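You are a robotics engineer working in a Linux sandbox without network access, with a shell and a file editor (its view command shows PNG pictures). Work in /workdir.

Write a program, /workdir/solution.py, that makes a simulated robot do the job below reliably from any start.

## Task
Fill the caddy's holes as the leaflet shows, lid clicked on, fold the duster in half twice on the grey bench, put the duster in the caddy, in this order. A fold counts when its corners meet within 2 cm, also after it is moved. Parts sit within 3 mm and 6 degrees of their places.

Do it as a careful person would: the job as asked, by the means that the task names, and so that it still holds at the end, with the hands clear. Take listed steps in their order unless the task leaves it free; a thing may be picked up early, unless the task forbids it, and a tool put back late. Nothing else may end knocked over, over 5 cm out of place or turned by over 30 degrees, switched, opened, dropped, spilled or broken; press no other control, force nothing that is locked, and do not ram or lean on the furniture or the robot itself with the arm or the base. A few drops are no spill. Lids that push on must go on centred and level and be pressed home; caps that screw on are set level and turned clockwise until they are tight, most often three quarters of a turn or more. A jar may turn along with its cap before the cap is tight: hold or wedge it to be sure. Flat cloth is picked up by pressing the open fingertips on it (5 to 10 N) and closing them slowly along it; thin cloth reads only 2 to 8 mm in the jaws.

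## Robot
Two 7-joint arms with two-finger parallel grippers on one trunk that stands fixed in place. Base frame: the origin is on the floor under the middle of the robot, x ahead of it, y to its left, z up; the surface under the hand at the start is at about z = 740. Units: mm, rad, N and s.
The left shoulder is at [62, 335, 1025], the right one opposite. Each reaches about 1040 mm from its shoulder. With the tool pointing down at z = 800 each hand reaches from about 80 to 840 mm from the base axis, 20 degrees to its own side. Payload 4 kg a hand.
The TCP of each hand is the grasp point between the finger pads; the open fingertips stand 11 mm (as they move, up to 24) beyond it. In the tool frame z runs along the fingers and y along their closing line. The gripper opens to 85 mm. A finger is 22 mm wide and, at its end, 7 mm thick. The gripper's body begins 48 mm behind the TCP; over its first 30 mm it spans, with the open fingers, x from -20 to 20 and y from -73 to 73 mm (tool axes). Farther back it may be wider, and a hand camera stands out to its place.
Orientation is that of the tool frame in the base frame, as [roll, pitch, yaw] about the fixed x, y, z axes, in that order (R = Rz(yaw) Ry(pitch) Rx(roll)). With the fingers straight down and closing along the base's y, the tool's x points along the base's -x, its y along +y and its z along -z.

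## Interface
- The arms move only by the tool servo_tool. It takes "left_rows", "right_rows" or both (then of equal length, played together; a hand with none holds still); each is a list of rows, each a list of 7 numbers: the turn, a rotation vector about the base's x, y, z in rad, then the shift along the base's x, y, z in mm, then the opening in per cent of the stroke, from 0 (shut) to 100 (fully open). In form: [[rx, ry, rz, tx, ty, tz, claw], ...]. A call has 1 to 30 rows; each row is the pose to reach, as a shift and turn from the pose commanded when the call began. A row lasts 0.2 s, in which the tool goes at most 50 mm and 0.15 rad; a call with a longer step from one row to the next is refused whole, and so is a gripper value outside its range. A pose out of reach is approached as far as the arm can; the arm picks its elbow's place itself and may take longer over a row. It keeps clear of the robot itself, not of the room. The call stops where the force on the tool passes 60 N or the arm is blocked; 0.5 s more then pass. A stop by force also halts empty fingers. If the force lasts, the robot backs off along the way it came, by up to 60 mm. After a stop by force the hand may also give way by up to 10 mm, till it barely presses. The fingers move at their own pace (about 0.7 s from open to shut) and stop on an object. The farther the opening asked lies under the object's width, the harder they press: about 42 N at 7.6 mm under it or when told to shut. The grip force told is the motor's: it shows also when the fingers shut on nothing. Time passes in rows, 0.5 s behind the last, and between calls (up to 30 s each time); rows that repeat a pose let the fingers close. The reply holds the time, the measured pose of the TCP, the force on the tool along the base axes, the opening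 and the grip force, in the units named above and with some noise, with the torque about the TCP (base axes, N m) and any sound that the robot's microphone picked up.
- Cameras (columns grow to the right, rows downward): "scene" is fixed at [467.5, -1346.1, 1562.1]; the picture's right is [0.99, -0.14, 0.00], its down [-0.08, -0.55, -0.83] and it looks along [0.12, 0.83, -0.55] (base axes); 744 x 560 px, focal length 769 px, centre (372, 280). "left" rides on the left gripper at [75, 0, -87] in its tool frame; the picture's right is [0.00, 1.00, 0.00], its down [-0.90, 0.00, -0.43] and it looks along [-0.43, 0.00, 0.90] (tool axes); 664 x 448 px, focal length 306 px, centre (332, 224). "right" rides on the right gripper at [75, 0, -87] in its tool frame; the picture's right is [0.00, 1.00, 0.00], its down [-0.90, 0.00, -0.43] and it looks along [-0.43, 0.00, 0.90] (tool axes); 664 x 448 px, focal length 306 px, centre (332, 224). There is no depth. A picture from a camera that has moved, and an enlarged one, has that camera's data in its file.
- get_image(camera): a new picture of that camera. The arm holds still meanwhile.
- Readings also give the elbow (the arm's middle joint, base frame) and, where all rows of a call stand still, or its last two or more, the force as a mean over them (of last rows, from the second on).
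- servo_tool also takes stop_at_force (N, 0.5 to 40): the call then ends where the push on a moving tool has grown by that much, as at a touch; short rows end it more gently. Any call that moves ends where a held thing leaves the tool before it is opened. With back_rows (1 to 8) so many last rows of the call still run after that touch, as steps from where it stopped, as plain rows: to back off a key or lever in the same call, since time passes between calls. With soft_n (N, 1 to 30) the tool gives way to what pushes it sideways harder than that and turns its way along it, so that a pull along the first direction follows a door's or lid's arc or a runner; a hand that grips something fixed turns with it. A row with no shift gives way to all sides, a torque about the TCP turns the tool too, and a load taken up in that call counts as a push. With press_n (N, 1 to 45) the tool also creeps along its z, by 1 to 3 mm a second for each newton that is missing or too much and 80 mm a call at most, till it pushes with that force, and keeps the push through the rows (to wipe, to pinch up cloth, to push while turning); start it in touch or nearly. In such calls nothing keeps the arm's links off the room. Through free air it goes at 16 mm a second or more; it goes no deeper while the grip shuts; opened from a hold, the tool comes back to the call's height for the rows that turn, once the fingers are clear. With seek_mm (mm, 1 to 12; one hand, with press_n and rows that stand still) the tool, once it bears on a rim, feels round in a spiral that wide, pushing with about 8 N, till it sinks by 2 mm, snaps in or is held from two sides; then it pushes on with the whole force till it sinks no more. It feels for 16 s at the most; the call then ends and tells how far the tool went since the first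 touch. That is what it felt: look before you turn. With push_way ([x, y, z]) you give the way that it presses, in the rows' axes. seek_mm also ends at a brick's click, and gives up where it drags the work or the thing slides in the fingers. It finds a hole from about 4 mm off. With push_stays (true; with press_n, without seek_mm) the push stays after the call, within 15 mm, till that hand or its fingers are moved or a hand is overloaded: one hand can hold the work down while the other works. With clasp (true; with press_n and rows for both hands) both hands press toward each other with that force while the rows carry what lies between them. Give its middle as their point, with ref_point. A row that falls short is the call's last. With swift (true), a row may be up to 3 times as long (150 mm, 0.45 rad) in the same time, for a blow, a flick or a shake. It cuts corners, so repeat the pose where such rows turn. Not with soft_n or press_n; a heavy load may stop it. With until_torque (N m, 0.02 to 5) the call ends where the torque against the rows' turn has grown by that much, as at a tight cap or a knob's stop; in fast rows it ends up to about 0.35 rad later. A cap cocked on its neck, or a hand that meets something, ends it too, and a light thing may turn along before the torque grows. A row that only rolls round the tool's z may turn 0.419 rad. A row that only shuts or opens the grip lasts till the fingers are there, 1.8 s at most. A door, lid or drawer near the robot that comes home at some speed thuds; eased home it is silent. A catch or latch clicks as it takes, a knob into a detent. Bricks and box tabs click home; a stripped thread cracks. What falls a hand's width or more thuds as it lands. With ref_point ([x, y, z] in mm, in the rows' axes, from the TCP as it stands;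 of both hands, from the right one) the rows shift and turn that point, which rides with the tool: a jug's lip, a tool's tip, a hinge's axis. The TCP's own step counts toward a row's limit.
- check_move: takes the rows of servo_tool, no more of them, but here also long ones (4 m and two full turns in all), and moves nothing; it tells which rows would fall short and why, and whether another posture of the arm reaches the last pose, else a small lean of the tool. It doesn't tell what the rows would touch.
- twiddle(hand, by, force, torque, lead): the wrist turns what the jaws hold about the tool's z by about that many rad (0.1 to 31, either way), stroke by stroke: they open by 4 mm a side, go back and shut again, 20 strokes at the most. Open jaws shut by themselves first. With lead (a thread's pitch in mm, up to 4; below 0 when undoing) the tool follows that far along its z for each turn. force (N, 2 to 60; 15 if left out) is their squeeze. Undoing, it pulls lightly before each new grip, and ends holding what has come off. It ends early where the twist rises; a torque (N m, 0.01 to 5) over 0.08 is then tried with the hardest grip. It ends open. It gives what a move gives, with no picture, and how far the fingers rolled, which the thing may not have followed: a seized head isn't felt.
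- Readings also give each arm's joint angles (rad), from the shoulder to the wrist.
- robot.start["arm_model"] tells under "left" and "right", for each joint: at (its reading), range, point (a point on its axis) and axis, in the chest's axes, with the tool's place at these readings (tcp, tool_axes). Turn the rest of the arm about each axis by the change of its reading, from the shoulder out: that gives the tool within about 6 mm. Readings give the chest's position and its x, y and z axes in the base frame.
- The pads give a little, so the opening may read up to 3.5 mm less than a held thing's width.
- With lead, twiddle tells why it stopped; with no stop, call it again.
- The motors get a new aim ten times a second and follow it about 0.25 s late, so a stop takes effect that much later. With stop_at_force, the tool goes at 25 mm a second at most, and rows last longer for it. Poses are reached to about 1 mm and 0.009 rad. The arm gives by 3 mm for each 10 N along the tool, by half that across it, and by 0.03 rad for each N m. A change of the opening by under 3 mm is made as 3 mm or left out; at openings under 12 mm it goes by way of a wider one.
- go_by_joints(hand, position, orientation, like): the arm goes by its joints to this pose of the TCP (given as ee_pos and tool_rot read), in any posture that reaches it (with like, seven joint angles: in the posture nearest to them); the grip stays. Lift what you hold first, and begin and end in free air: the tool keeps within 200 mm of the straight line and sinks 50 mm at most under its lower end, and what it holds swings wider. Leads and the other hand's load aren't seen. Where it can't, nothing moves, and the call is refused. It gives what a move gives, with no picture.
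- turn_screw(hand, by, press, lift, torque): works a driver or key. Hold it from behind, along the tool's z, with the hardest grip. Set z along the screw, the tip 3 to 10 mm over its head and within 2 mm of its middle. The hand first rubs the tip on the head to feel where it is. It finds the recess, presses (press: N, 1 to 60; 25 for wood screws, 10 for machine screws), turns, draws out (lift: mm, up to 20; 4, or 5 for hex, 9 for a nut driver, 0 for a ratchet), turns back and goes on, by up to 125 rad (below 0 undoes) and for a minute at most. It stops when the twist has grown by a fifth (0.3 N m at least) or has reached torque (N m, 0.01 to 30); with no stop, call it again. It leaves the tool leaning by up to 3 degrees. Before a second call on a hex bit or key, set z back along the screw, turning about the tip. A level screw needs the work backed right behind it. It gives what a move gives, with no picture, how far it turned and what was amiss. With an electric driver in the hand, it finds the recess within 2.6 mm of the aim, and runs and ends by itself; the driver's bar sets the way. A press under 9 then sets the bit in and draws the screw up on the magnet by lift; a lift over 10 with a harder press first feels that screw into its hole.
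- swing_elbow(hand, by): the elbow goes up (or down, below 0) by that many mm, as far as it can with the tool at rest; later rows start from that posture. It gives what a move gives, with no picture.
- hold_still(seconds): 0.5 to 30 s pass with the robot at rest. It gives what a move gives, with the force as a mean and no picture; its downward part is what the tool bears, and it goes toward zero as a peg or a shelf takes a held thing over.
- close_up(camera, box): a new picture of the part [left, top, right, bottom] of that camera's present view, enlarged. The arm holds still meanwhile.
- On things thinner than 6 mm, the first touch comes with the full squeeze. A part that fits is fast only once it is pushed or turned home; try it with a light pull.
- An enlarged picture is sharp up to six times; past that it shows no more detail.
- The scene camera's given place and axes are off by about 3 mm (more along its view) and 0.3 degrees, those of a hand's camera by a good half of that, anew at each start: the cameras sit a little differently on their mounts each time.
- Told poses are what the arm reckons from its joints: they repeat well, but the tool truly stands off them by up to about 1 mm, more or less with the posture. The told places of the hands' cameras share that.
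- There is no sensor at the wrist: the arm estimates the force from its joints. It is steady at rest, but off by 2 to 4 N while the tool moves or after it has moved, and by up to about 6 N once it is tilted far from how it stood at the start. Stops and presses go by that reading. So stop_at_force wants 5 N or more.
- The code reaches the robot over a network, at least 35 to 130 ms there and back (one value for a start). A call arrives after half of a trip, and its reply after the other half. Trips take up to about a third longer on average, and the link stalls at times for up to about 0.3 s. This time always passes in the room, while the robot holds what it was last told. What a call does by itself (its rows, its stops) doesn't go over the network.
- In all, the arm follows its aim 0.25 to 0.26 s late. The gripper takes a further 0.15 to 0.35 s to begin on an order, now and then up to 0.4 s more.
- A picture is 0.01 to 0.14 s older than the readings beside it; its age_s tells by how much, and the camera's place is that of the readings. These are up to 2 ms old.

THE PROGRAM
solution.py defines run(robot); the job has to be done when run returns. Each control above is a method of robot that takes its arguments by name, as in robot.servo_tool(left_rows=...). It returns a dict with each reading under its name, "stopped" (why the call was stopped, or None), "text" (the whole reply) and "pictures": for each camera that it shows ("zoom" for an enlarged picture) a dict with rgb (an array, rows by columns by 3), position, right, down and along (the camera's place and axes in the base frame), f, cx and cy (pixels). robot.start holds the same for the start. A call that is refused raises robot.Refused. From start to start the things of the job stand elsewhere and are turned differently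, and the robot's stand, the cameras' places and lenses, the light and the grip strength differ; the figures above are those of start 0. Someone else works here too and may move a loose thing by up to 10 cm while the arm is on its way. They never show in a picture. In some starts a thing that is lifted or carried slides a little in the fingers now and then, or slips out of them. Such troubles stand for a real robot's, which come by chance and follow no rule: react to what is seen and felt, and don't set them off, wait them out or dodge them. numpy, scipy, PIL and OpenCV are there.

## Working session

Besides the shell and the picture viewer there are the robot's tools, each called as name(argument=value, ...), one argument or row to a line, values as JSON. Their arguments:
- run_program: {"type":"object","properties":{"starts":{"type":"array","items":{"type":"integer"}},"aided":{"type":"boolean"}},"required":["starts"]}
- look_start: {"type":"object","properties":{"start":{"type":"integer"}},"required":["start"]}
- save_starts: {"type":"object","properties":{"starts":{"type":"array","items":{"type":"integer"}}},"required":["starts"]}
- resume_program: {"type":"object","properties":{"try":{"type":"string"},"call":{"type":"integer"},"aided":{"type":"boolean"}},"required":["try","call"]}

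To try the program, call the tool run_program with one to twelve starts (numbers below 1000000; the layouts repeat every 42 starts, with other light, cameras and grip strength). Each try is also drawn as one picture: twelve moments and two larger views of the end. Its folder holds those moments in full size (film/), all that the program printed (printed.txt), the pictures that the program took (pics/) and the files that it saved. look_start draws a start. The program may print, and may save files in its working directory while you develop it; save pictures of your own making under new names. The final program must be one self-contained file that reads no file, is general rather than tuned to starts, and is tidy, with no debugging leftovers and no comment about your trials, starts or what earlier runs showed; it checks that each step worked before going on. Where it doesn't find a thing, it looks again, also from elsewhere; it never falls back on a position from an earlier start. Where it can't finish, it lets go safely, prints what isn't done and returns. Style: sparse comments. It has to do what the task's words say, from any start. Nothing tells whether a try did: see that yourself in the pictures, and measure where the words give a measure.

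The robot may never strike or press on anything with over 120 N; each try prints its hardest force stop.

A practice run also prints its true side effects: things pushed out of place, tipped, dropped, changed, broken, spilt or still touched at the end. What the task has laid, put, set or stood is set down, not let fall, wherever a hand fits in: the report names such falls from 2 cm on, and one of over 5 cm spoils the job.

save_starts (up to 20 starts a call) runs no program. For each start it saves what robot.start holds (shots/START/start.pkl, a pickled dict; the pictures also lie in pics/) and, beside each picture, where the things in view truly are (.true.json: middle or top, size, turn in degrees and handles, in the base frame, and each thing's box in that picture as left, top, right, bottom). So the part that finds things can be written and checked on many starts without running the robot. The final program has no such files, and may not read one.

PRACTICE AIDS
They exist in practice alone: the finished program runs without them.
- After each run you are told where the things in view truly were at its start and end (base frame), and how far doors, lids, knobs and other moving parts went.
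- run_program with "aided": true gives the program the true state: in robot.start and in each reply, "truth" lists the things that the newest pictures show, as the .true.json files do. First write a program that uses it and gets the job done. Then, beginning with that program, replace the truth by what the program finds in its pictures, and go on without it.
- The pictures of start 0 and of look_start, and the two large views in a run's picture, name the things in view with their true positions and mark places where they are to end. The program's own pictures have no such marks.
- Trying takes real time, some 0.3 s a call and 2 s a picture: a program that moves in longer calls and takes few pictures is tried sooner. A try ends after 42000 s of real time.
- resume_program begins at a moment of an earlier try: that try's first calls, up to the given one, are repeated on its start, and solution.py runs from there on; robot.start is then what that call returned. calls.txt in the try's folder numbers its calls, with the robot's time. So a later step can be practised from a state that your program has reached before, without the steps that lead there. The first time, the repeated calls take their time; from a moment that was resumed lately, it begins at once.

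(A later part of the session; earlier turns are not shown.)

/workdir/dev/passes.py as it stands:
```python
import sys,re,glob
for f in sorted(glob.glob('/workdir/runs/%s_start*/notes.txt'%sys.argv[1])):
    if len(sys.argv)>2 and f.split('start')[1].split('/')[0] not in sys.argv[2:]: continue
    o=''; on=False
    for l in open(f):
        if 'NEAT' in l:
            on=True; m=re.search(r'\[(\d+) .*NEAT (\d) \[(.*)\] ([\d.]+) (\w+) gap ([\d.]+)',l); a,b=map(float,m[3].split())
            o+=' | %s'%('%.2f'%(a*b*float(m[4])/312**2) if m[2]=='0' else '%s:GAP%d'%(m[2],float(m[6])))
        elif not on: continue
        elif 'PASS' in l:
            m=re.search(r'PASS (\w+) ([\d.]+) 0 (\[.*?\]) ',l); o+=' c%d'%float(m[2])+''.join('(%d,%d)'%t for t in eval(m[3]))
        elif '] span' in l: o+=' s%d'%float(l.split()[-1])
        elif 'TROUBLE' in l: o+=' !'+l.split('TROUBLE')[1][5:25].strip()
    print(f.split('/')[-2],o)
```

run_program(
  starts=[100,101,104,105,108,31,25,26,32,33,34,36],
  aided=true,
)

```text
start 100: the program ran to its end; ended at 714 s after 356 calls; force stops 0; side effects: none; picture: runs/094_start100/film.png
truly, at the start (base frame, mm): wooden caddy middle [566.0, -431.0, 757.0], turned 87.0 degrees; blue polish can middle [686.0, -219.0, 761.0], turned -88.0 degrees; white lime stick middle [539.0, -215.0, 768.0], turned -133.0 degrees; red rouge bar middle [455.0, 84.0, 771.0], turned -31.0 degrees; dabbing brush middle [474.0, -45.0, 781.0], turned -177.0 degrees; can lid middle [477.0, 266.0, 745.0], turned 28.0 degrees; duster middle [556.0, 157.0, 759.0], its own corners [[597.0, 254.0, 749.0], [560.0, 171.0, 741.0], [486.0, 25.0, 741.0], [577.0, 106.0, 742.0]], 22% lying open; grey bench top [675.0, -130.0, 740.0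], turned -90.0 degrees; caddy top [524.0, -429.0, 746.0], turned 87.0 degrees
truly, at the end (base frame, mm): wooden caddy middle [566.0, -431.0, 757.0], turned 87.0 degrees; blue polish can middle [675.0, -511.0, 767.0], turned -121.0 degrees; white lime stick middle [678.0, -446.0, 774.0], turned 119.0 degrees; red rouge bar middle [681.0, -394.0, 777.0], turned -93.0 degrees; dabbing brush middle [684.0, -348.0, 787.0], turned -119.0 degrees; can lid middle [675.0, -511.0, 786.0], turned -96.0 degrees; duster middle [529.0, -428.0, 749.0], its own corners [[606.0, -360.0, 747.0], [597.0, -356.0, 752.0], [597.0, -352.0, 748.0], [600.0, -354.0, 747.0]], 27% lying open; grey bench top [675.0, -130.0, 740.0], turned -90.0 degrees; caddy top [524.0, -429.0, 746.0], turned 87.0 degrees
filled | 0:0.19 C 0:0.30 C 0:0.38 C 0:0.57 H 0:0.48 H 0:0.79 1:12 (12) (5) 2:12 (13) 3:12 (14)

start 101: the program ran to its end; ended at 1836 s after 901 calls; force stops 0; side effects: none; picture: runs/094_start101/film.png
truly, at the start (base frame, mm): wooden caddy middle [595.0, -285.0, 757.0], turned 177.0 degrees; blue polish can middle [519.0, 440.0, 761.0], turned -55.0 degrees; white lime stick middle [376.0, 152.0, 768.0], turned 30.0 degrees; red rouge bar middle [368.0, 205.0, 771.0], turned -139.0 degrees; dabbing brush middle [515.0, 1.0, 781.0], turned -146.0 degrees; can lid middle [448.0, 311.0, 745.0], turned -87.0 degrees; duster middle [644.0, 241.0, 759.0], its own corners [[700.0, 327.0, 741.0], [651.0, 257.0, 741.0], [561.0, 106.0, 741.0], [703.0, 194.0, 741.0]], 23% lying open; grey bench top [675.0, -30.0, 740.0], turned -90.0 degrees; caddy top [592.0, -327.0, 746.0], turned 177.0 degrees
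truly, at the end (base frame, mm): wooden caddy middle [595.0, -285.0, 757.0], turned 177.0 degrees; blue polish can middle [674.0, -177.0, 767.0], turned -149.0 degrees; white lime stick middle [609.0, -173.0, 774.0], turned -32.0 degrees; red rouge bar middle [558.0, -170.0, 777.0], turned 177.0 degrees; dabbing brush middle [511.0, -168.0, 787.0], turned -174.0 degrees; can lid middle [674.0, -177.0, 786.0], turned -151.0 degrees; duster middle [501.0, -25.0, 753.0], its own corners [[600.0, 95.0, 745.0], [500.0, -154.0, 763.0], [542.0, -107.0, 747.0], [539.0, 58.0, 740.0]], 39% lying open; grey bench top [675.0, -30.0, 740.0], turned -90.0 degrees; caddy top [592.0, -327.0, 746.0], turned 177.0 degrees
filled | 0:0.20 C 0:0.31 C 0:0.38 H 0:0.19 C 0:0.20 C 0:0.20 C 0:0.17 C 0:0.32 C 0:0.46 H 0:0.43 H 0:0.30 C 0:0.35 H 0:0.19 T 0:0.20 T 0:0.27 C 0:0.36 C 0:0.47 H 0:0.49 C 0:0.37 C 0:0.25 C 0:0.25 T 0:0.27 C 0:0.36 C 0:0.57 H 0:0.82 N 0:0.85 N 0:0.85 H 0:0.75 1:16 (14) (2) 2:15 (15) 3:18 (32) (29) 0:0.39

start 104: the program ran to its end; ended at 1731 s after 843 calls; force stops 0; side effects: none; picture: runs/094_start104/film.png
truly, at the start (base frame, mm): wooden caddy middle [638.0, -247.0, 757.0], turned -13.0 degrees; blue polish can middle [571.0, 301.0, 761.0], turned 152.0 degrees; white lime stick middle [444.0, -249.0, 768.0], turned -126.0 degrees; red rouge bar middle [466.0, -28.0, 771.0], turned 93.0 degrees; dabbing brush middle [399.0, 73.0, 781.0], turned 84.0 degrees; can lid middle [470.0, 69.0, 745.0], turned 23.0 degrees; duster middle [672.0, 145.0, 761.0], its own corners [[709.0, 241.0, 741.0], [679.0, 153.0, 741.0], [629.0, -1.0, 741.0], [728.0, 90.0, 741.0]], 22% lying open; grey bench top [725.0, -130.0, 740.0], turned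 -90.0 degrees; caddy top [648.0, -207.0, 746.0], turned -13.0 degrees
truly, at the end (base frame, mm): wooden caddy middle [638.0, -247.0, 757.0], turned -13.0 degrees; blue polish can middle [541.0, -340.0, 767.0], turned 49.0 degrees; white lime stick middle [605.0, -356.0, 774.0], turned -155.0 degrees; red rouge bar middle [653.0, -368.0, 777.0], turned 77.0 degrees; dabbing brush middle [700.0, -378.0, 787.0], turned 30.0 degrees; can lid middle [541.0, -340.0, 786.0], turned -35.0 degrees; duster middle [559.0, 21.0, 757.0], its own corners [[567.0, 183.0, 750.0], [601.0, -2.0, 741.0], [436.0, -56.0, 757.0], [557.0, -64.0, 741.0]], 32% lying open; grey bench top [725.0, -130.0, 740.0], turned -90.0 degrees; caddy top [648.0, -207.0, 746.0], turned -13.0 degrees
filled | 0:0.19 C 0:0.26 T 0:0.38 H 0:0.34 T 0:0.30 C 0:0.39 H 0:0.31 C 0:0.36 C 0:0.37 T 0:0.24 C 0:0.18 T 0:0.32 C 0:0.29 C 0:0.27 T 0:0.25 T 0:0.22 C 0:0.30 C 0:0.29 H 0:0.34 C 0:0.40 C 0:0.44 C 0:0.44 C 0:0.23 T 0:0.23 H 0:0.24 C 0:0.36 T 0:0.32 C 0:0.21 C 0:0.21 T 0:0.20 C 0:0.24 T 0:0.39 C 0:0.23 C 0:0.28

start 105: the program ran to its end; ended at 877 s after 450 calls; force stops 0; side effects: none; picture: runs/094_start105/film.png
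truly, at the start (base frame, mm): wooden caddy middle [560.0, -427.0, 757.0], turned -147.0 degrees; blue polish can middle [440.0, 120.0, 761.0], turned -165.0 degrees; white lime stick middle [455.0, -145.0, 768.0], turned 70.0 degrees; red rouge bar middle [416.0, -15.0, 771.0], turned 55.0 degrees; dabbing brush middle [384.0, -122.0, 781.0], turned -94.0 degrees; can lid middle [436.0, 245.0, 745.0], turned -158.0 degrees; duster middle [651.0, 142.0, 760.0], its own corners [[682.0, 243.0, 741.0], [663.0, 145.0, 741.0], [612.0, 3.0, 741.0], [648.0, 116.0, 756.0]], 19% lying open; grey bench top [675.0, -180.0, 740.0], turned -90.0 degrees; caddy top [583.0, -462.0, 746.0], turned -147.0 degrees; leaflet middle [883.0, -241.0, 873.0], turned -98.0 degrees
truly, at the end (base frame, mm): wooden caddy middle [560.0, -427.0, 757.0], turned -147.0 degrees; blue polish can middle [561.0, -292.0, 767.0], turned 138.0 degrees; white lime stick middle [506.0, -328.0, 774.0], turned 73.0 degrees; red rouge bar middle [463.0, -356.0, 777.0], turned 33.0 degrees; dabbing brush middle [423.0, -382.0, 787.0], turned -92.0 degrees; can lid middle [561.0, -292.0, 786.0], turned 175.0 degrees; duster middle [588.0, -448.0, 748.0], its own corners [[611.0, -353.0, 747.0], [616.0, -356.0, 748.0], [604.0, -349.0, 748.0], [609.0, -352.0, 747.0]], 27% lying open; grey bench top [675.0, -180.0, 740.0], turned -90.0 degrees; caddy top [583.0, -462.0, 746.0], turned -147.0 degrees
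filled | 0:0.17 C 0:0.22 T 0:0.23 T 0:0.16 C 0:0.19 C 0:0.36 T 0:0.45 H 0:0.38 C 0:0.30 C 0:0.55 C 0:0.75 1:4 (2) (5) 2:12 (13) 3:13 (15)

start 108: the program ran to its end; ended at 872 s after 427 calls; force stops 0; side effects: none; picture: runs/094_start108/film.png
truly, at the start (base frame, mm): wooden caddy middle [606.0, -165.0, 757.0], turned 7.0 degrees; blue polish can middle [503.0, 173.0, 761.0], turned -154.0 degrees; white lime stick middle [637.0, 44.0, 768.0], turned -60.0 degrees; red rouge bar middle [403.0, 431.0, 771.0], turned 58.0 degrees; dabbing brush middle [473.0, 107.0, 781.0], turned -86.0 degrees; can lid middle [541.0, 413.0, 745.0], turned 152.0 degrees; duster middle [673.0, 290.0, 757.0], its own corners [[674.0, 405.0, 741.0], [678.0, 315.0, 741.0], [660.0, 153.0, 741.0], [730.0, 259.0, 768.0]], 23% lying open; grey bench top [725.0, 20.0, 740.0], turned -90.0 degrees; caddy top [601.0, -123.0, 746.0], turned 7.0 degrees; leaflet middle [889.0, 56.0, 873.0], turned -90.0 degrees
truly, at the end (base frame, mm): wooden caddy middle [606.0, -165.0, 757.0], turned 7.0 degrees; blue polish can middle [545.0, -285.0, 767.0], turned 123.0 degrees; white lime stick middle [611.0, -278.0, 774.0], turned -83.0 degrees; red rouge bar middle [662.0, -273.0, 777.0], turned -83.0 degrees; dabbing brush middle [707.0, -267.0, 787.0], turned -125.0 degrees; can lid middle [545.0, -285.0, 786.0], turned 41.0 degrees; duster middle [594.0, -130.0, 748.0], its own corners [[538.0, -209.0, 750.0], [531.0, -212.0, 747.0], [533.0, -210.0, 748.0], [529.0, -208.0, 749.0]], 27% lying open; grey bench top [725.0, 20.0, 740.0], turned -90.0 degrees; caddy top [601.0, -123.0, 746.0], turned 7.0 degrees
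filled | 0:0.20 C 0:0.41 C 0:0.40 T 0:0.32 C 0:0.55 H 0:0.48 H 0:0.61 H 0:0.75 H 0:0.79 1:7 (10) (3) 2:8 (10) 3:9 (9)

start 31: the program ran to its end; ended at 1336 s after 660 calls; force stops 0; side effects: none; picture: runs/094_start31/film.png
truly, at the start (base frame, mm): wooden caddy middle [543.0, -253.0, 757.0], turned 149.0 degrees; blue polish can middle [403.0, 465.0, 761.0], turned 119.0 degrees; white lime stick middle [424.0, -7.0, 768.0], turned -137.0 degrees; red rouge bar middle [343.0, 193.0, 771.0], turned 42.0 degrees; dabbing brush middle [384.0, 259.0, 781.0], turned 177.0 degrees; can lid middle [344.0, 324.0, 745.0], turned -123.0 degrees; duster middle [596.0, 313.0, 756.0], its own corners [[651.0, 397.0, 741.0], [606.0, 327.0, 741.0], [526.0, 171.0, 741.0], [570.0, 310.0, 788.0]], 26% lying open; grey bench top [625.0, -30.0, 740.0], turned -90.0 degrees; caddy top [522.0, -289.0, 746.0], turned 149.0 degrees
truly, at the end (base frame, mm): wooden caddy middle [543.0, -252.0, 757.0], turned 149.0 degrees; blue polish can middle [666.0, -193.0, 767.0], turned 58.0 degrees; white lime stick middle [609.0, -160.0, 774.0], turned 146.0 degrees; red rouge bar middle [565.0, -133.0, 777.0], turned -32.0 degrees; dabbing brush middle [524.0, -109.0, 787.0], turned 163.0 degrees; can lid middle [666.0, -193.0, 786.0], turned 116.0 degrees; duster middle [519.0, -278.0, 748.0], its own corners [[494.0, -183.0, 752.0], [497.0, -181.0, 751.0], [498.0, -180.0, 750.0], [494.0, -180.0, 750.0]], 27% lying open; grey bench top [625.0, -30.0, 740.0], turned -90.0 degrees; caddy top [522.0, -288.0, 746.0], turned 149.0 degrees
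filled | 0:0.22 C 0:0.33 H 0:0.22 H 0:0.16 C 0:0.16 C 0:0.21 C 0:0.22 T 0:0.40 C 0:0.34 C 0:0.37 C 0:0.29 C 0:0.26 C 0:0.27 C 0:0.30 C 0:0.22 T 0:0.38 C 0:0.65 C 0:0.81 1:12 (12) (14) 2:9 (10) 3:5 (6)

start 25: the program ran to its end; ended at 2386 s after 1084 calls; force stops 0; side effects: none; picture: runs/094_start25/film.png
truly, at the start (base frame, mm): wooden caddy middle [655.0, -485.0, 757.0], turned 136.0 degrees; blue polish can middle [566.0, -110.0, 761.0], turned 46.0 degrees; white lime stick middle [713.0, -191.0, 768.0], turned 63.0 degrees; red rouge bar middle [514.0, 14.0, 771.0], turned 76.0 degrees; dabbing brush middle [473.0, -47.0, 781.0], turned -176.0 degrees; can lid middle [588.0, 99.0, 745.0], turned -58.0 degrees; duster middle [746.0, 137.0, 759.0], its own corners [[777.0, 211.0, 741.0], [755.0, 137.0, 741.0], [721.0, -10.0, 741.0], [651.0, 141.0, 743.0]], 26% lying open; grey bench top [775.0, -180.0, 740.0], turned -90.0 degrees; caddy top [626.0, -515.0, 746.0], turned 136.0 degrees
truly, at the end (base frame, mm): wooden caddy middle [655.0, -485.0, 757.0], turned 136.0 degrees; blue polish can middle [787.0, -456.0, 767.0], turned 16.0 degrees; white lime stick middle [740.0, -410.0, 774.0], turned 19.0 degrees; red rouge bar middle [704.0, -374.0, 777.0], turned -44.0 degrees; dabbing brush middle [669.0, -341.0, 788.0], turned 110.0 degrees; can lid middle [787.0, -456.0, 786.0], turned -148.0 degrees; duster middle [642.0, 31.0, 744.0], its own corners [[700.0, 108.0, 753.0], [705.0, -98.0, 748.0], [517.0, -132.0, 741.0], [516.0, 162.0, 746.0]], 70% lying open; grey bench top [775.0, -180.0, 740.0], turned -90.0 degrees; caddy top [626.0, -515.0, 746.0], turned 136.0 degrees
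filled | 0:0.23 T 0:0.33 C 0:0.30 C 0:0.44 C 0:0.40 C 0:0.63 C 0:0.78 1:10 (8) (3) 1:5 (3) (6) 2:9 (8) FORCED 0:0.24 H 0:0.22 C 0:0.18 C 0:0.35 C 0:0.66 H 0:0.70 H 0:0.51 H 0:0.57 H 0:0.56 H 0:0.56 H 0:0.67 H 0:0.64 H 0:0.61 H 0:0.78 EAR 0:0.99 0:1.00 N 0:1.01 C 0:0.86 H 0:0.88 N 0:0.88 N 0:0.87 EAR 0:1.01 N 0:1.01 N 0:1.01 H 0:0.78 EAR 0:1.01 H 0:0.95 1:24 H 0:0.39 C 0:0.52 H 0:0.56 H 0:0.70

start 26: the program ran to its end; ended at 1593 s after 805 calls; force stops 0; side effects: none; picture: runs/094_start26/film.png
truly, at the start (base frame, mm): wooden caddy middle [656.0, -497.0, 757.0], turned -2.0 degrees; blue polish can middle [482.0, 422.0, 761.0], turned -179.0 degrees; white lime stick middle [414.0, 66.0, 768.0], turned 133.0 degrees; red rouge bar middle [525.0, 193.0, 771.0], turned -103.0 degrees; dabbing brush middle [629.0, -212.0, 781.0], turned -138.0 degrees; can lid middle [573.0, -86.0, 745.0], turned 132.0 degrees; duster middle [642.0, 245.0, 762.0], its own corners [[668.0, 331.0, 741.0], [650.0, 245.0, 741.0], [655.0, 102.0, 741.0], [587.0, 260.0, 768.0]], 24% lying open; grey bench top [725.0, -130.0, 740.0], turned -90.0 degrees; caddy top [658.0, -455.0, 746.0], turned -2.0 degrees; leaflet middle [858.0, -71.0, 873.0], turned -72.0 degrees
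truly, at the end (base frame, mm): wooden caddy middle [656.0, -497.0, 757.0], turned -2.0 degrees; blue polish can middle [578.0, -607.0, 767.0], turned -11.0 degrees; white lime stick middle [645.0, -610.0, 774.0], turned 85.0 degrees; red rouge bar middle [695.0, -612.0, 777.0], turned -92.0 degrees; dabbing brush middle [743.0, -614.0, 787.0], turned 173.0 degrees; can lid middle [578.0, -607.0, 786.0], turned 99.0 degrees; duster middle [642.0, -31.0, 756.0], its own corners [[678.0, 119.0, 750.0], [658.0, -135.0, 767.0], [658.0, -184.0, 741.0], [621.0, 33.0, 747.0]], 29% lying open; grey bench top [725.0, -130.0, 740.0], turned -90.0 degrees; caddy top [658.0, -455.0, 746.0], turned -2.0 degrees
filled | 0:0.22 C 0:0.31 C 0:0.28 C 0:0.23 C 0:0.24 C 0:0.16 C 0:0.23 C 0:0.22 C 0:0.27 T 0:0.38 H 0:0.45 C 0:0.53 H 0:0.59 T 0:0.31 C 0:0.18 C 0:0.22 T 0:0.18 C 0:0.18 C 0:0.17 C 0:0.17 C 0:0.24 C 0:0.21 T 0:0.25 C 0:0.24 T 0:0.23 H 0:0.18 C 0:0.25 C 0:0.31 C 0:0.27

start 32: the program ran to its end; ended at 1859 s after 933 calls; force stops 0; side effects: none; picture: runs/094_start32/film.png
truly, at the start (base frame, mm): wooden caddy middle [521.0, -392.0, 757.0], turned 5.0 degrees; blue polish can middle [595.0, -2.0, 761.0], turned 131.0 degrees; white lime stick middle [425.0, 355.0, 768.0], turned 145.0 degrees; red rouge bar middle [426.0, 190.0, 771.0], turned 83.0 degrees; dabbing brush middle [549.0, -153.0, 781.0], turned 98.0 degrees; can lid middle [429.0, 60.0, 745.0], turned -52.0 degrees; duster middle [551.0, 322.0, 762.0], its own corners [[562.0, 423.0, 741.0], [566.0, 324.0, 741.0], [524.0, 172.0, 741.0], [608.0, 315.0, 741.0]], 21% lying open; grey bench top [625.0, -30.0, 740.0], turned -90.0 degrees; caddy top [517.0, -351.0, 746.0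], turned 5.0 degrees; leaflet middle [846.0, -138.0, 873.0], turned -84.0 degrees
truly, at the end (base frame, mm): wooden caddy middle [521.0, -392.0, 757.0], turned 5.0 degrees; blue polish can middle [457.0, -511.0, 767.0], turned 61.0 degrees; white lime stick middle [523.0, -506.0, 774.0], turned 119.0 degrees; red rouge bar middle [573.0, -502.0, 777.0], turned 4.0 degrees; dabbing brush middle [620.0, -497.0, 787.0], turned 87.0 degrees; can lid middle [457.0, -511.0, 786.0], turned -95.0 degrees; duster middle [522.0, -356.0, 749.0], its own corners [[600.0, -418.0, 757.0], [602.0, -416.0, 758.0], [598.0, -416.0, 762.0], [597.0, -419.0, 752.0]], 26% lying open; grey bench top [625.0, -30.0, 740.0], turned -90.0 degrees; caddy top [517.0, -351.0, 746.0], turned 5.0 degrees
filled | 0:0.19 C 0:0.23 H 0:0.19 C 0:0.26 H 0:0.49 C 0:0.74 1:18 (2) (12) 2:10 (11) 3:9 (10) FORCED 0:0.32 0:0.31 H 0:0.28 C 0:0.26 C 0:0.26 T 0:0.21 T 0:0.30 C 0:0.27 T 0:0.23 C 0:0.29 C 0:0.29 C 0:0.36 C 0:0.48 C 0:0.64 H 0:0.68 1:3 (3) (9) 2:8 (6) 3:10 (11)

start 33: the program ran to its end; ended at 188 s after 94 calls; force stops 0; side effects: none; picture: runs/094_start33/film.png
truly, at the start (base frame, mm): wooden caddy middle [681.0, -348.0, 757.0], turned 53.0 degrees; blue polish can middle [727.0, 16.0, 761.0], turned -17.0 degrees; white lime stick middle [579.0, 333.0, 768.0], turned 76.0 degrees; red rouge bar middle [582.0, 438.0, 771.0], turned -30.0 degrees; dabbing brush middle [749.0, -136.0, 781.0], turned -166.0 degrees; can lid middle [528.0, 145.0, 745.0], turned -60.0 degrees; duster middle [735.0, 197.0, 760.0], its own corners [[776.0, 290.0, 741.0], [751.0, 196.0, 741.0], [661.0, 64.0, 741.0], [723.0, 159.0, 767.0]], 23% lying open; grey bench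 top [825.0, -30.0, 740.0], turned -90.0 degrees; caddy top [647.0, -323.0, 746.0], turned 53.0 degrees
truly, at the end (base frame, mm): wooden caddy middle [681.0, -348.0, 757.0], turned 53.0 degrees; blue polish can middle [702.0, -81.0, 761.0], turned -54.0 degrees; white lime stick middle [579.0, 333.0, 768.0], turned 76.0 degrees; red rouge bar middle [582.0, 438.0, 771.0], turned -30.0 degrees; dabbing brush middle [749.0, -136.0, 781.0], turned -166.0 degrees; can lid middle [528.0, 145.0, 745.0], turned -60.0 degrees; duster middle [735.0, 197.0, 760.0], its own corners [[776.0, 290.0, 741.0], [751.0, 196.0, 741.0], [661.0, 64.0, 741.0], [723.0, 159.0, 767.0]], 23% lying open; grey bench top [825.0, -30.0, 740.0], turned -90.0 degrees; caddy top [647.0, -323.0, 746.0], turned 53.0 degrees
Stopping: the can was not found.
Not done: the can is not in its place.
Not done: the lid is not in its place.
Not done: the stick is not in its place.
Not done: the bar is not in its place.
Not done: the brush is not in its place.
Not done: the duster does not lie folded twice in the caddy.

start 34: the program ran to its end; ended at 1279 s after 660 calls; force stops 0; side effects: none; picture: runs/094_start34/film.png
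truly, at the start (base frame, mm): wooden caddy middle [551.0, -511.0, 757.0], turned -141.0 degrees; blue polish can middle [458.0, 25.0, 761.0], turned 166.0 degrees; white lime stick middle [528.0, -170.0, 768.0], turned -1.0 degrees; red rouge bar middle [423.0, 269.0, 771.0], turned -25.0 degrees; dabbing brush middle [503.0, 187.0, 781.0], turned 9.0 degrees; can lid middle [606.0, -126.0, 745.0], turned -18.0 degrees; duster middle [653.0, 225.0, 759.0], its own corners [[682.0, 316.0, 741.0], [656.0, 240.0, 741.0], [590.0, 85.0, 741.0], [691.0, 213.0, 749.0]], 22% lying open; grey bench top [675.0, -130.0, 740.0], turned -90.0 degrees; caddy top [577.0, -544.0, 746.0], turned -141.0 degrees; leaflet middle [806.0, -61.0, 873.0], turned -78.0 degrees
truly, at the end (base frame, mm): wooden caddy middle [550.0, -511.0, 757.0], turned -141.0 degrees; blue polish can middle [535.0, -377.0, 767.0], turned 114.0 degrees; white lime stick middle [484.0, -418.0, 774.0], turned 23.0 degrees; red rouge bar middle [445.0, -451.0, 777.0], turned -50.0 degrees; dabbing brush middle [408.0, -482.0, 787.0], turned -6.0 degrees; can lid middle [535.0, -377.0, 786.0], turned 7.0 degrees; duster middle [585.0, -532.0, 749.0], its own corners [[586.0, -434.0, 748.0], [578.0, -435.0, 750.0], [589.0, -435.0, 754.0], [588.0, -433.0, 747.0]], 27% lying open; grey bench top [675.0, -130.0, 740.0], turned -90.0 degrees; caddy top [576.0, -543.0, 746.0], turned -141.0 degrees
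filled | 0:0.20 C 0:0.31 C 0:0.42 H 0:0.60 H 0:0.45 C 0:0.74 1:5 (2) (5) 2:8 (7) FORCED 0:0.25 H 0:0.20 C 0:0.25 T 0:0.40 C 0:0.33 C 0:0.82 N 0:0.83 N 0:0.83 H 0:0.82 1:12 (11) (10) 2:14 (14) 3:11 (12)

start 36: the program ran to its end; ended at 726 s after 433 calls; force stops 0; side effects: none; picture: runs/094_start36/film.png
truly, at the start (base frame, mm): wooden caddy middle [602.0, 183.0, 757.0], turned 97.0 degrees; blue polish can middle [483.0, 890.0, 761.0], turned 72.0 degrees; white lime stick middle [364.0, 531.0, 768.0], turned 57.0 degrees; red rouge bar middle [418.0, 550.0, 771.0], turned 159.0 degrees; dabbing brush middle [444.0, 453.0, 781.0], turned 71.0 degrees; can lid middle [380.0, 361.0, 745.0], turned -123.0 degrees; duster middle [615.0, 596.0, 761.0], its own corners [[632.0, 700.0, 741.0], [619.0, 618.0, 740.0], [566.0, 457.0, 741.0], [653.0, 569.0, 744.0]], 20% lying open; grey bench top [675.0, 320.0, 740.0], turned -90.0 degrees; caddy top [560.0, 178.0, 746.0], turned 97.0 degrees
truly, at the end (base frame, mm): wooden caddy middle [602.0, 183.0, 757.0], turned 97.0 degrees; blue polish can middle [723.0, 122.0, 767.0], turned -12.0 degrees; white lime stick middle [715.0, 187.0, 774.0], turned -54.0 degrees; red rouge bar middle [710.0, 239.0, 777.0], turned 7.0 degrees; dabbing brush middle [786.0, 375.0, 751.0], turned 12.0 degrees; can lid middle [723.0, 122.0, 786.0], turned -76.0 degrees; duster middle [616.0, 597.0, 761.0], its own corners [[632.0, 700.0, 741.0], [619.0, 618.0, 741.0], [566.0, 457.0, 741.0], [658.0, 566.0, 747.0]], 20% lying open; grey bench top [675.0, 320.0, 740.0], turned -90.0 degrees; caddy top [560.0, 178.0, 746.0], turned 97.0 degrees; brass pill box middle [485.0, -740.0, 751.0], turned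 -90.0 degrees; brown mailer left inner wall middle [473.0, -833.0, 741.0], turned to 0.0 degrees (shut 90.0, open 0.0)
truly, parts that move: brown mailer left inner wall turns from 90 (shut) to 0 (open) degrees: 0 at the start, 0 to 0 on the way, 0 at the end; brown mailer left front ear turns from 90 (shut) to 0 (open) degrees: -0 at the start, -0 to -0 on the way, -0 at the end; brown mailer left outer wall turns from 90 (shut) to 0 (open) degrees: -0 at the start, -0 to -0 on the way, -0 at the end
Stopping: the brush was not found.
Not done: the brush is not in its place.
Not done: the duster does not lie folded twice in the caddy.
```

```bash
cd /workdir; du -sh keep; df -h . | tail -1; rm -f keep/086_*.tar; for s in 25 26 31 32 33 34 36 100 101 104 105 108; do tar cf keep/094_$s.tar runs/094_start$s/pics; done; du -sh keep; python3 dev/passes.py 094; grep -v "spot\|ROUTE" runs/094_start33/notes.txt | cut -c1-170 | head -50; grep spot runs/094_start33/notes.txt | cut -c1-80 | paste - - | head -30
```

```text
594M	keep
/dev/vda        252G  5.2G   76G   7% /
950M	keep
094_start100  | 0.19 c10(0,32)(2,40) s230 | 0.30 c9(2,50)(0,43) s278 | 0.38 c4(3,48)(2,51) s191 | 0.57 c5(0,73)(3,50) s55 | 0.48 c4(0,68)(1,51) s129 | 0.79 | 1:GAP12 | 2:GAP12 | 3:GAP12
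[4 t7] furniture [823.6 -30.9   0. ] 0.55 0.55 [1016.1   27.5   -1.5] 0.61
[10 t13] caddy [ 681.5 -348.3    0.9] 0.37
[10 t13] plan can [inf  3.] right True
[13 t28] sight can [727.   15.7   0. ] 0.65 [ 0.05 -0.9   0.  ]
[17 t34] grip can 51.70 38.20 [0.41 0.57 0.65]
[19 t38]   >> stopped in row 12 (right hand): the held thing left the tool; the commanded pose is now the measured one
[19 t38] TROUBLE the load left the fingers
[22 t41] caddy [ 681.2 -348.2    0.9] 0.69
[26 t47] plan can [inf 2.1] right True
[28 t53] sight can [702.8 -80.6   0. ] 0.10 [-1.83 -1.16  0.  ]
[28 t53] TROUBLE the can is not where it was
[30 t54] sight can [702.2 -80.4   0. ] 0.12 [-2.47 -0.99  0.  ]
[32 t57] caddy [ 681.7 -348.1    0.9] 0.69
[10 t13] spot bar False [580.4 438.5   1.1] 0.58	[10 t13] spot can False [726.9  16.6   0. ] 0.56
[10 t13] spot lid False [527.9 144.4   0. ] 0.76	[10 t13] spot stick False [578.5 333.4   0. ] 0.67
[10 t13] spot brush False [ 750.8 -136.4    0. ] 0.41	[10 t13] spot bar False [580.4 438.5   1.1] 0.58
[10 t13] spot lid False [527.9 144.4   0. ] 0.76	[10 t13] spot can False [726.9  16.6   0. ] 0.56
[10 t13] spot stick False [578.5 333.4   0. ] 0.67	[10 t13] spot brush False [ 750.8 -136.4    0. ] 0.41
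[26 t47] spot can False [704.7 -79.4   0. ] 0.66	[26 t47] spot can True [705.4 -79.7   3. ] 0.24
[36 t63] spot can False [703.5 -79.5   0. ] 0.55	[36 t63] spot can True [ 698.  -116.     1.5] 0.14
[40 t69] spot can False [704.1 -81.7   0. ] 0.60	[40 t69] spot can True [730.7 122.5   5.6] 0.22
[45 t81] spot can False [506.1 128.2   0. ] 0.05	[45 t81] spot can True [707.2 124.2   5.4] 0.21
[49 t90] spot can False [ 708.2 -344.     0. ] 0.05	[49 t90] spot can True [ 518.2 -297.8    5.6] 0.17
[53 t98] spot can False [701.8 -80.2   0. ] 0.70	[53 t98] spot can True [718.  192.4   2.2] 0.12
[57 t108] spot can False [747.7 113.1   0. ] 0.03	[57 t108] spot can True [767.5 270.    0.1] 0.19
[62 t118] spot can False [ 723.  -361.6    0. ] 0.07	[62 t118] spot can True [ 668.9 -187.8    4. ] 0.18
[66 t125] spot can False [702.6 -79.6   0. ] 0.58	[66 t125] spot can True [706.  -74.6   4. ] 0.20
[70 t132] spot can False [704.1 -81.6   0. ] 0.61	[70 t132] spot can True [731.1 122.8   5.6] 0.21
[75 t143] spot can False [535.5 163.2   0. ] 0.30	[75 t143] spot can True [482.1 594.3   4.6] 0.06
[79 t151] spot can False [ 730. -312.    0.] 0.06	[79 t151] spot can True [ 516.2 -300.     5.6] 0.18
[84 t165] spot can False [702.2 -80.1   0. ] 0.68	[84 t165] spot can True [717.6 191.5   2.3] 0.12
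[88 t172] spot can False [706.9 129.    0. ] 0.08	[88 t172] spot can True [776.4 244.3   0.4] 0.27
[92 t180] spot can False [ 754.5 -316.6    0. ] 0.07	[92 t180] spot can True [ 671.1 -184.3    4.1] 0.16Traceback (most recent call last):
  File "/workdir/dev/passes.py", line 7, in <module>
    on=True; m=re.search(r'\[(\d+) .*NEAT (\d) \[(.*)\] ([\d.]+) (\w+) gap ([\d.]+)',l); a,b=map(float,m[3].split())
                                                                                                       ~^^^
TypeError: 'NoneType' object is not subscriptable
```

```bash
cd /workdir && sed -i "s/if 'NEAT' in l:/if '] NEAT' in l:/" dev/passes.py; grep -n "brush" runs/094_start36/notes.txt | grep -v "spot" | cut -c1-150 | head -20; sed -n '/plan brush/,$p' runs/094_start36/notes.txt | grep -v "spot.* 0\.[012][0-9]$" | cut -c1-130 | head -60; cat tmp/p.py; python3 tmp/p.py 3 500 094_start33 13 28 30
```

```text
60:[105 t174] plan brush [0.9 inf] left True
61:[107 t178] sight brush [443.5 452.9   0. ] 0.42 [-0.3   0.16  0.  ]
62:[111 t185] grip brush 20.90 29.80 [-0.45 -0.28 -0.02]
63:[114 t191] slide brush 25.00 -0.44 0.53 TRUE(tool) [-0.4 -0.3 34.7] tilt 1 pitch 0.0
64:[116 t194] block brush [  1.55   2.91  -0.12 -15.28] 0.66 [0.66]
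72:[126 t210] plan brush [inf inf inf inf inf inf inf inf inf inf inf inf inf inf inf inf inf inf inf inf inf inf inf inf] left False
73:[126 t210] TROUBLE no hand can take the brush to its place
82:[142 t235] plan brush [inf inf inf inf inf inf inf inf inf inf inf inf inf inf inf inf inf inf inf inf inf inf inf inf] left False
83:[142 t235] TROUBLE no hand can take the brush to its place
92:[158 t259] plan brush [inf inf inf inf inf inf inf inf inf inf inf inf inf inf inf inf inf inf inf inf inf inf inf inf] left False
93:[158 t259] TROUBLE no hand can take the brush to its place
96:[162 t266] plan brush [inf inf inf inf inf inf inf inf inf inf inf inf inf inf inf inf inf inf inf inf inf inf inf inf] left False
97:[162 t266] TROUBLE no hand can take the brush to its place
102:[170 t277] plan brush [ inf 12.7  8.6  inf  inf  inf  inf  inf  inf 12.7  8.3  inf  inf  inf  inf  inf  inf 12.7  8.4  inf  inf  inf  inf  inf] le
103:[173 t284] sight brush [625.5 560.9  -1. ] 0.08 [  8.16 -10.32  -0.27]
104:[173 t284] TROUBLE the brush is not where it was
105:[175 t286] sight brush [620.5 558.4  -0.9] 0.14 [  3.1  -12.85  -0.18]
109:[181 t294] plan brush [inf inf inf inf inf inf inf inf inf inf inf inf inf inf inf inf inf inf inf inf inf inf inf inf] left False
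110:[181 t294] TROUBLE no hand can take the brush to its place
127:[213 t348] plan brush [inf inf inf inf inf inf inf inf inf inf inf inf inf inf inf inf inf inf inf inf inf inf inf inf] left False
[105 t174] plan brush [0.9 inf] left True
[107 t178] sight brush [443.5 452.9   0. ] 0.42 [-0.3   0.16  0.  ]
[111 t185] grip brush 20.90 29.80 [-0.45 -0.28 -0.02]
[114 t191] slide brush 25.00 -0.44 0.53 TRUE(tool) [-0.4 -0.3 34.7] tilt 1 pitch 0.0
[116 t194] block brush [  1.55   2.91  -0.12 -15.28] 0.66 [0.66]
[116 t194] TROUBLE the caddy is not where it was
[118 t198] ROUTE fault left 0 51.76 [437.9 451.4 843.4] [-0.21  0.94 -0.15  0.97 -0.34  1.26  1.7 ]
[119 t200] ROUTE fault left 1 51.74 [437.9 451.4 843.4] [-0.22  0.94 -0.15  0.97 -0.33  1.26  1.69]
[120 t202] ROUTE fault left 2 51.74 [437.9 451.4 843.4] [-0.22  0.94 -0.15  0.97 -0.33  1.26  1.69]
[122 t205] caddy [601.1 182.1   1.7] 0.61
[126 t210] spot brush True [718.  126.4   3.3] 0.43
[126 t210] plan brush [inf inf inf inf inf inf inf inf inf inf inf inf inf inf inf inf inf inf inf inf inf inf inf inf] left False
[126 t210] TROUBLE no hand can take the brush to its place
[130 t214] spot brush True [717.9 128.8   3.4] 0.41
[142 t235] spot brush True [690.6 121.5   4.8] 0.37
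[142 t235] plan brush [inf inf inf inf inf inf inf inf inf inf inf inf inf inf inf inf inf inf inf inf inf inf inf inf] left False
[142 t235] TROUBLE no hand can take the brush to its place
[146 t240] spot brush True [717.  133.2   3.4] 0.41
[150 t246] spot brush True [616.  569.4   5.6] 0.30
[154 t254] spot brush True [618.4 672.    2.5] 0.31
[158 t259] spot brush True [692.9 131.    5. ] 0.39
[158 t259] plan brush [inf inf inf inf inf inf inf inf inf inf inf inf inf inf inf inf inf inf inf inf inf inf inf inf] left False
[158 t259] TROUBLE no hand can take the brush to its place
[162 t266] spot brush True [790.5 374.1   1.9] 0.35
[162 t266] plan brush [inf inf inf inf inf inf inf inf inf inf inf inf inf inf inf inf inf inf inf inf inf inf inf inf] left False
[162 t266] TROUBLE no hand can take the brush to its place
[166 t271] spot brush True [718.3 126.3   3.3] 0.39
[170 t277] spot brush True [617.4 571.2   5.6] 0.33
[170 t277] plan brush [ inf 12.7  8.6  inf  inf  inf  inf  inf  inf 12.7  8.3  inf  inf  inf  inf  inf  inf 12.7  8.4  inf  inf  i
[173 t284] sight brush [625.5 560.9  -1. ] 0.08 [  8.16 -10.32  -0.27]
[173 t284] TROUBLE the brush is not where it was
[175 t286] sight brush [620.5 558.4  -0.9] 0.14 [  3.1  -12.85  -0.18]
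[177 t289] caddy [601.9 181.9   1.7] 0.61
[181 t294] spot brush True [717.  135.6   3.4] 0.40
[181 t294] plan brush [inf inf inf inf inf inf inf inf inf inf inf inf inf inf inf inf inf inf inf inf inf inf inf inf] left False
[181 t294] TROUBLE no hand can take the brush to its place
[185 t299] spot brush True [717.1 132.1   3.4] 0.40
[209 t342] spot brush True [737.9 175.9   2.4] 0.30
[213 t348] spot brush True [729.  209.7   4.4] 0.42
[213 t348] plan brush [inf inf inf inf inf inf inf inf inf inf inf inf inf inf inf inf inf inf inf inf inf inf inf inf] left False
[213 t348] TROUBLE no hand can take the brush to its place
[217 t354] spot brush True [498.2  54.7  -0. ] 0.43
[217 t354] plan brush [ inf 10.6  4.6  inf  inf  9.8  inf  inf  inf 11.3  4.2  inf  inf  9.8  inf  inf  inf 10.9  4.3  inf  inf  9
[220 t362] sight brush [483.2  62.5  -0.1] 0.09 [-14.96   7.74  -0.02]
[220 t362] TROUBLE the brush is not where it was
[222 t364] sight brush [482.4  56.6   0.1] 0.10 [-15.8    1.83   0.09]
[224 t366] caddy [602.2 182.7   1.7] 0.60
[252 t418] spot brush True [736.7 175.2   2.4] 0.33
[252 t418] plan brush [inf inf inf inf inf inf inf inf inf inf inf inf inf inf inf inf inf inf inf inf inf inf inf inf] left False
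[252 t418] TROUBLE no hand can take the brush to its place
[256 t424] spot brush True [495.4  56.6   3.4] 0.35
[260 t431] spot brush True [685.4 158.2   4.8] 0.35
[260 t431] plan brush [inf inf inf inf inf inf inf inf inf inf inf inf inf inf inf inf inf inf inf inf inf inf inf inf] left False
[260 t431] TROUBLE no hand can take the brush to its place
[264 t437] spot brush True [510.2  55.8   3.4] 0.33
[272 t453] spot brush True [622.8 646.2   2.8] 0.39
[272 t453] plan brush [ 8.6 12.7  7.6  inf  inf  inf  inf  inf  8.7 12.7  7.3  inf  inf  inf  inf  inf  8.7 12.7  7.4  inf  inf  i
[275 t460] sight brush [627.2 657.3   3.1] 0.15 [ 4.33 11.02  0.38]
[275 t460] TROUBLE the brush is not where it was
[277 t462] sight brush [627.3 654.8   3.1] 0.14 [4.43 8.55 0.31]
import sys; sys.path.insert(0,'/workdir/dev')
from env import *
ims=[]
for a in sys.argv[3:]:
    if 'start' in a: r=a; V=runviews(r); continue
    lo,_,hi=a.partition('-')
    for n in range(int(lo),int(hi or lo)+1):
        if n in V:
            im=runview(r,n).rgb.copy(); cv2.putText(im,'%s %d'%(r[:3]+r[9:].rjust(3),n),(4,32),0,1.1,(255,0,255),2); ims.append(im)
sheet(ims,int(sys.argv[1]),int(sys.argv[2]))
```

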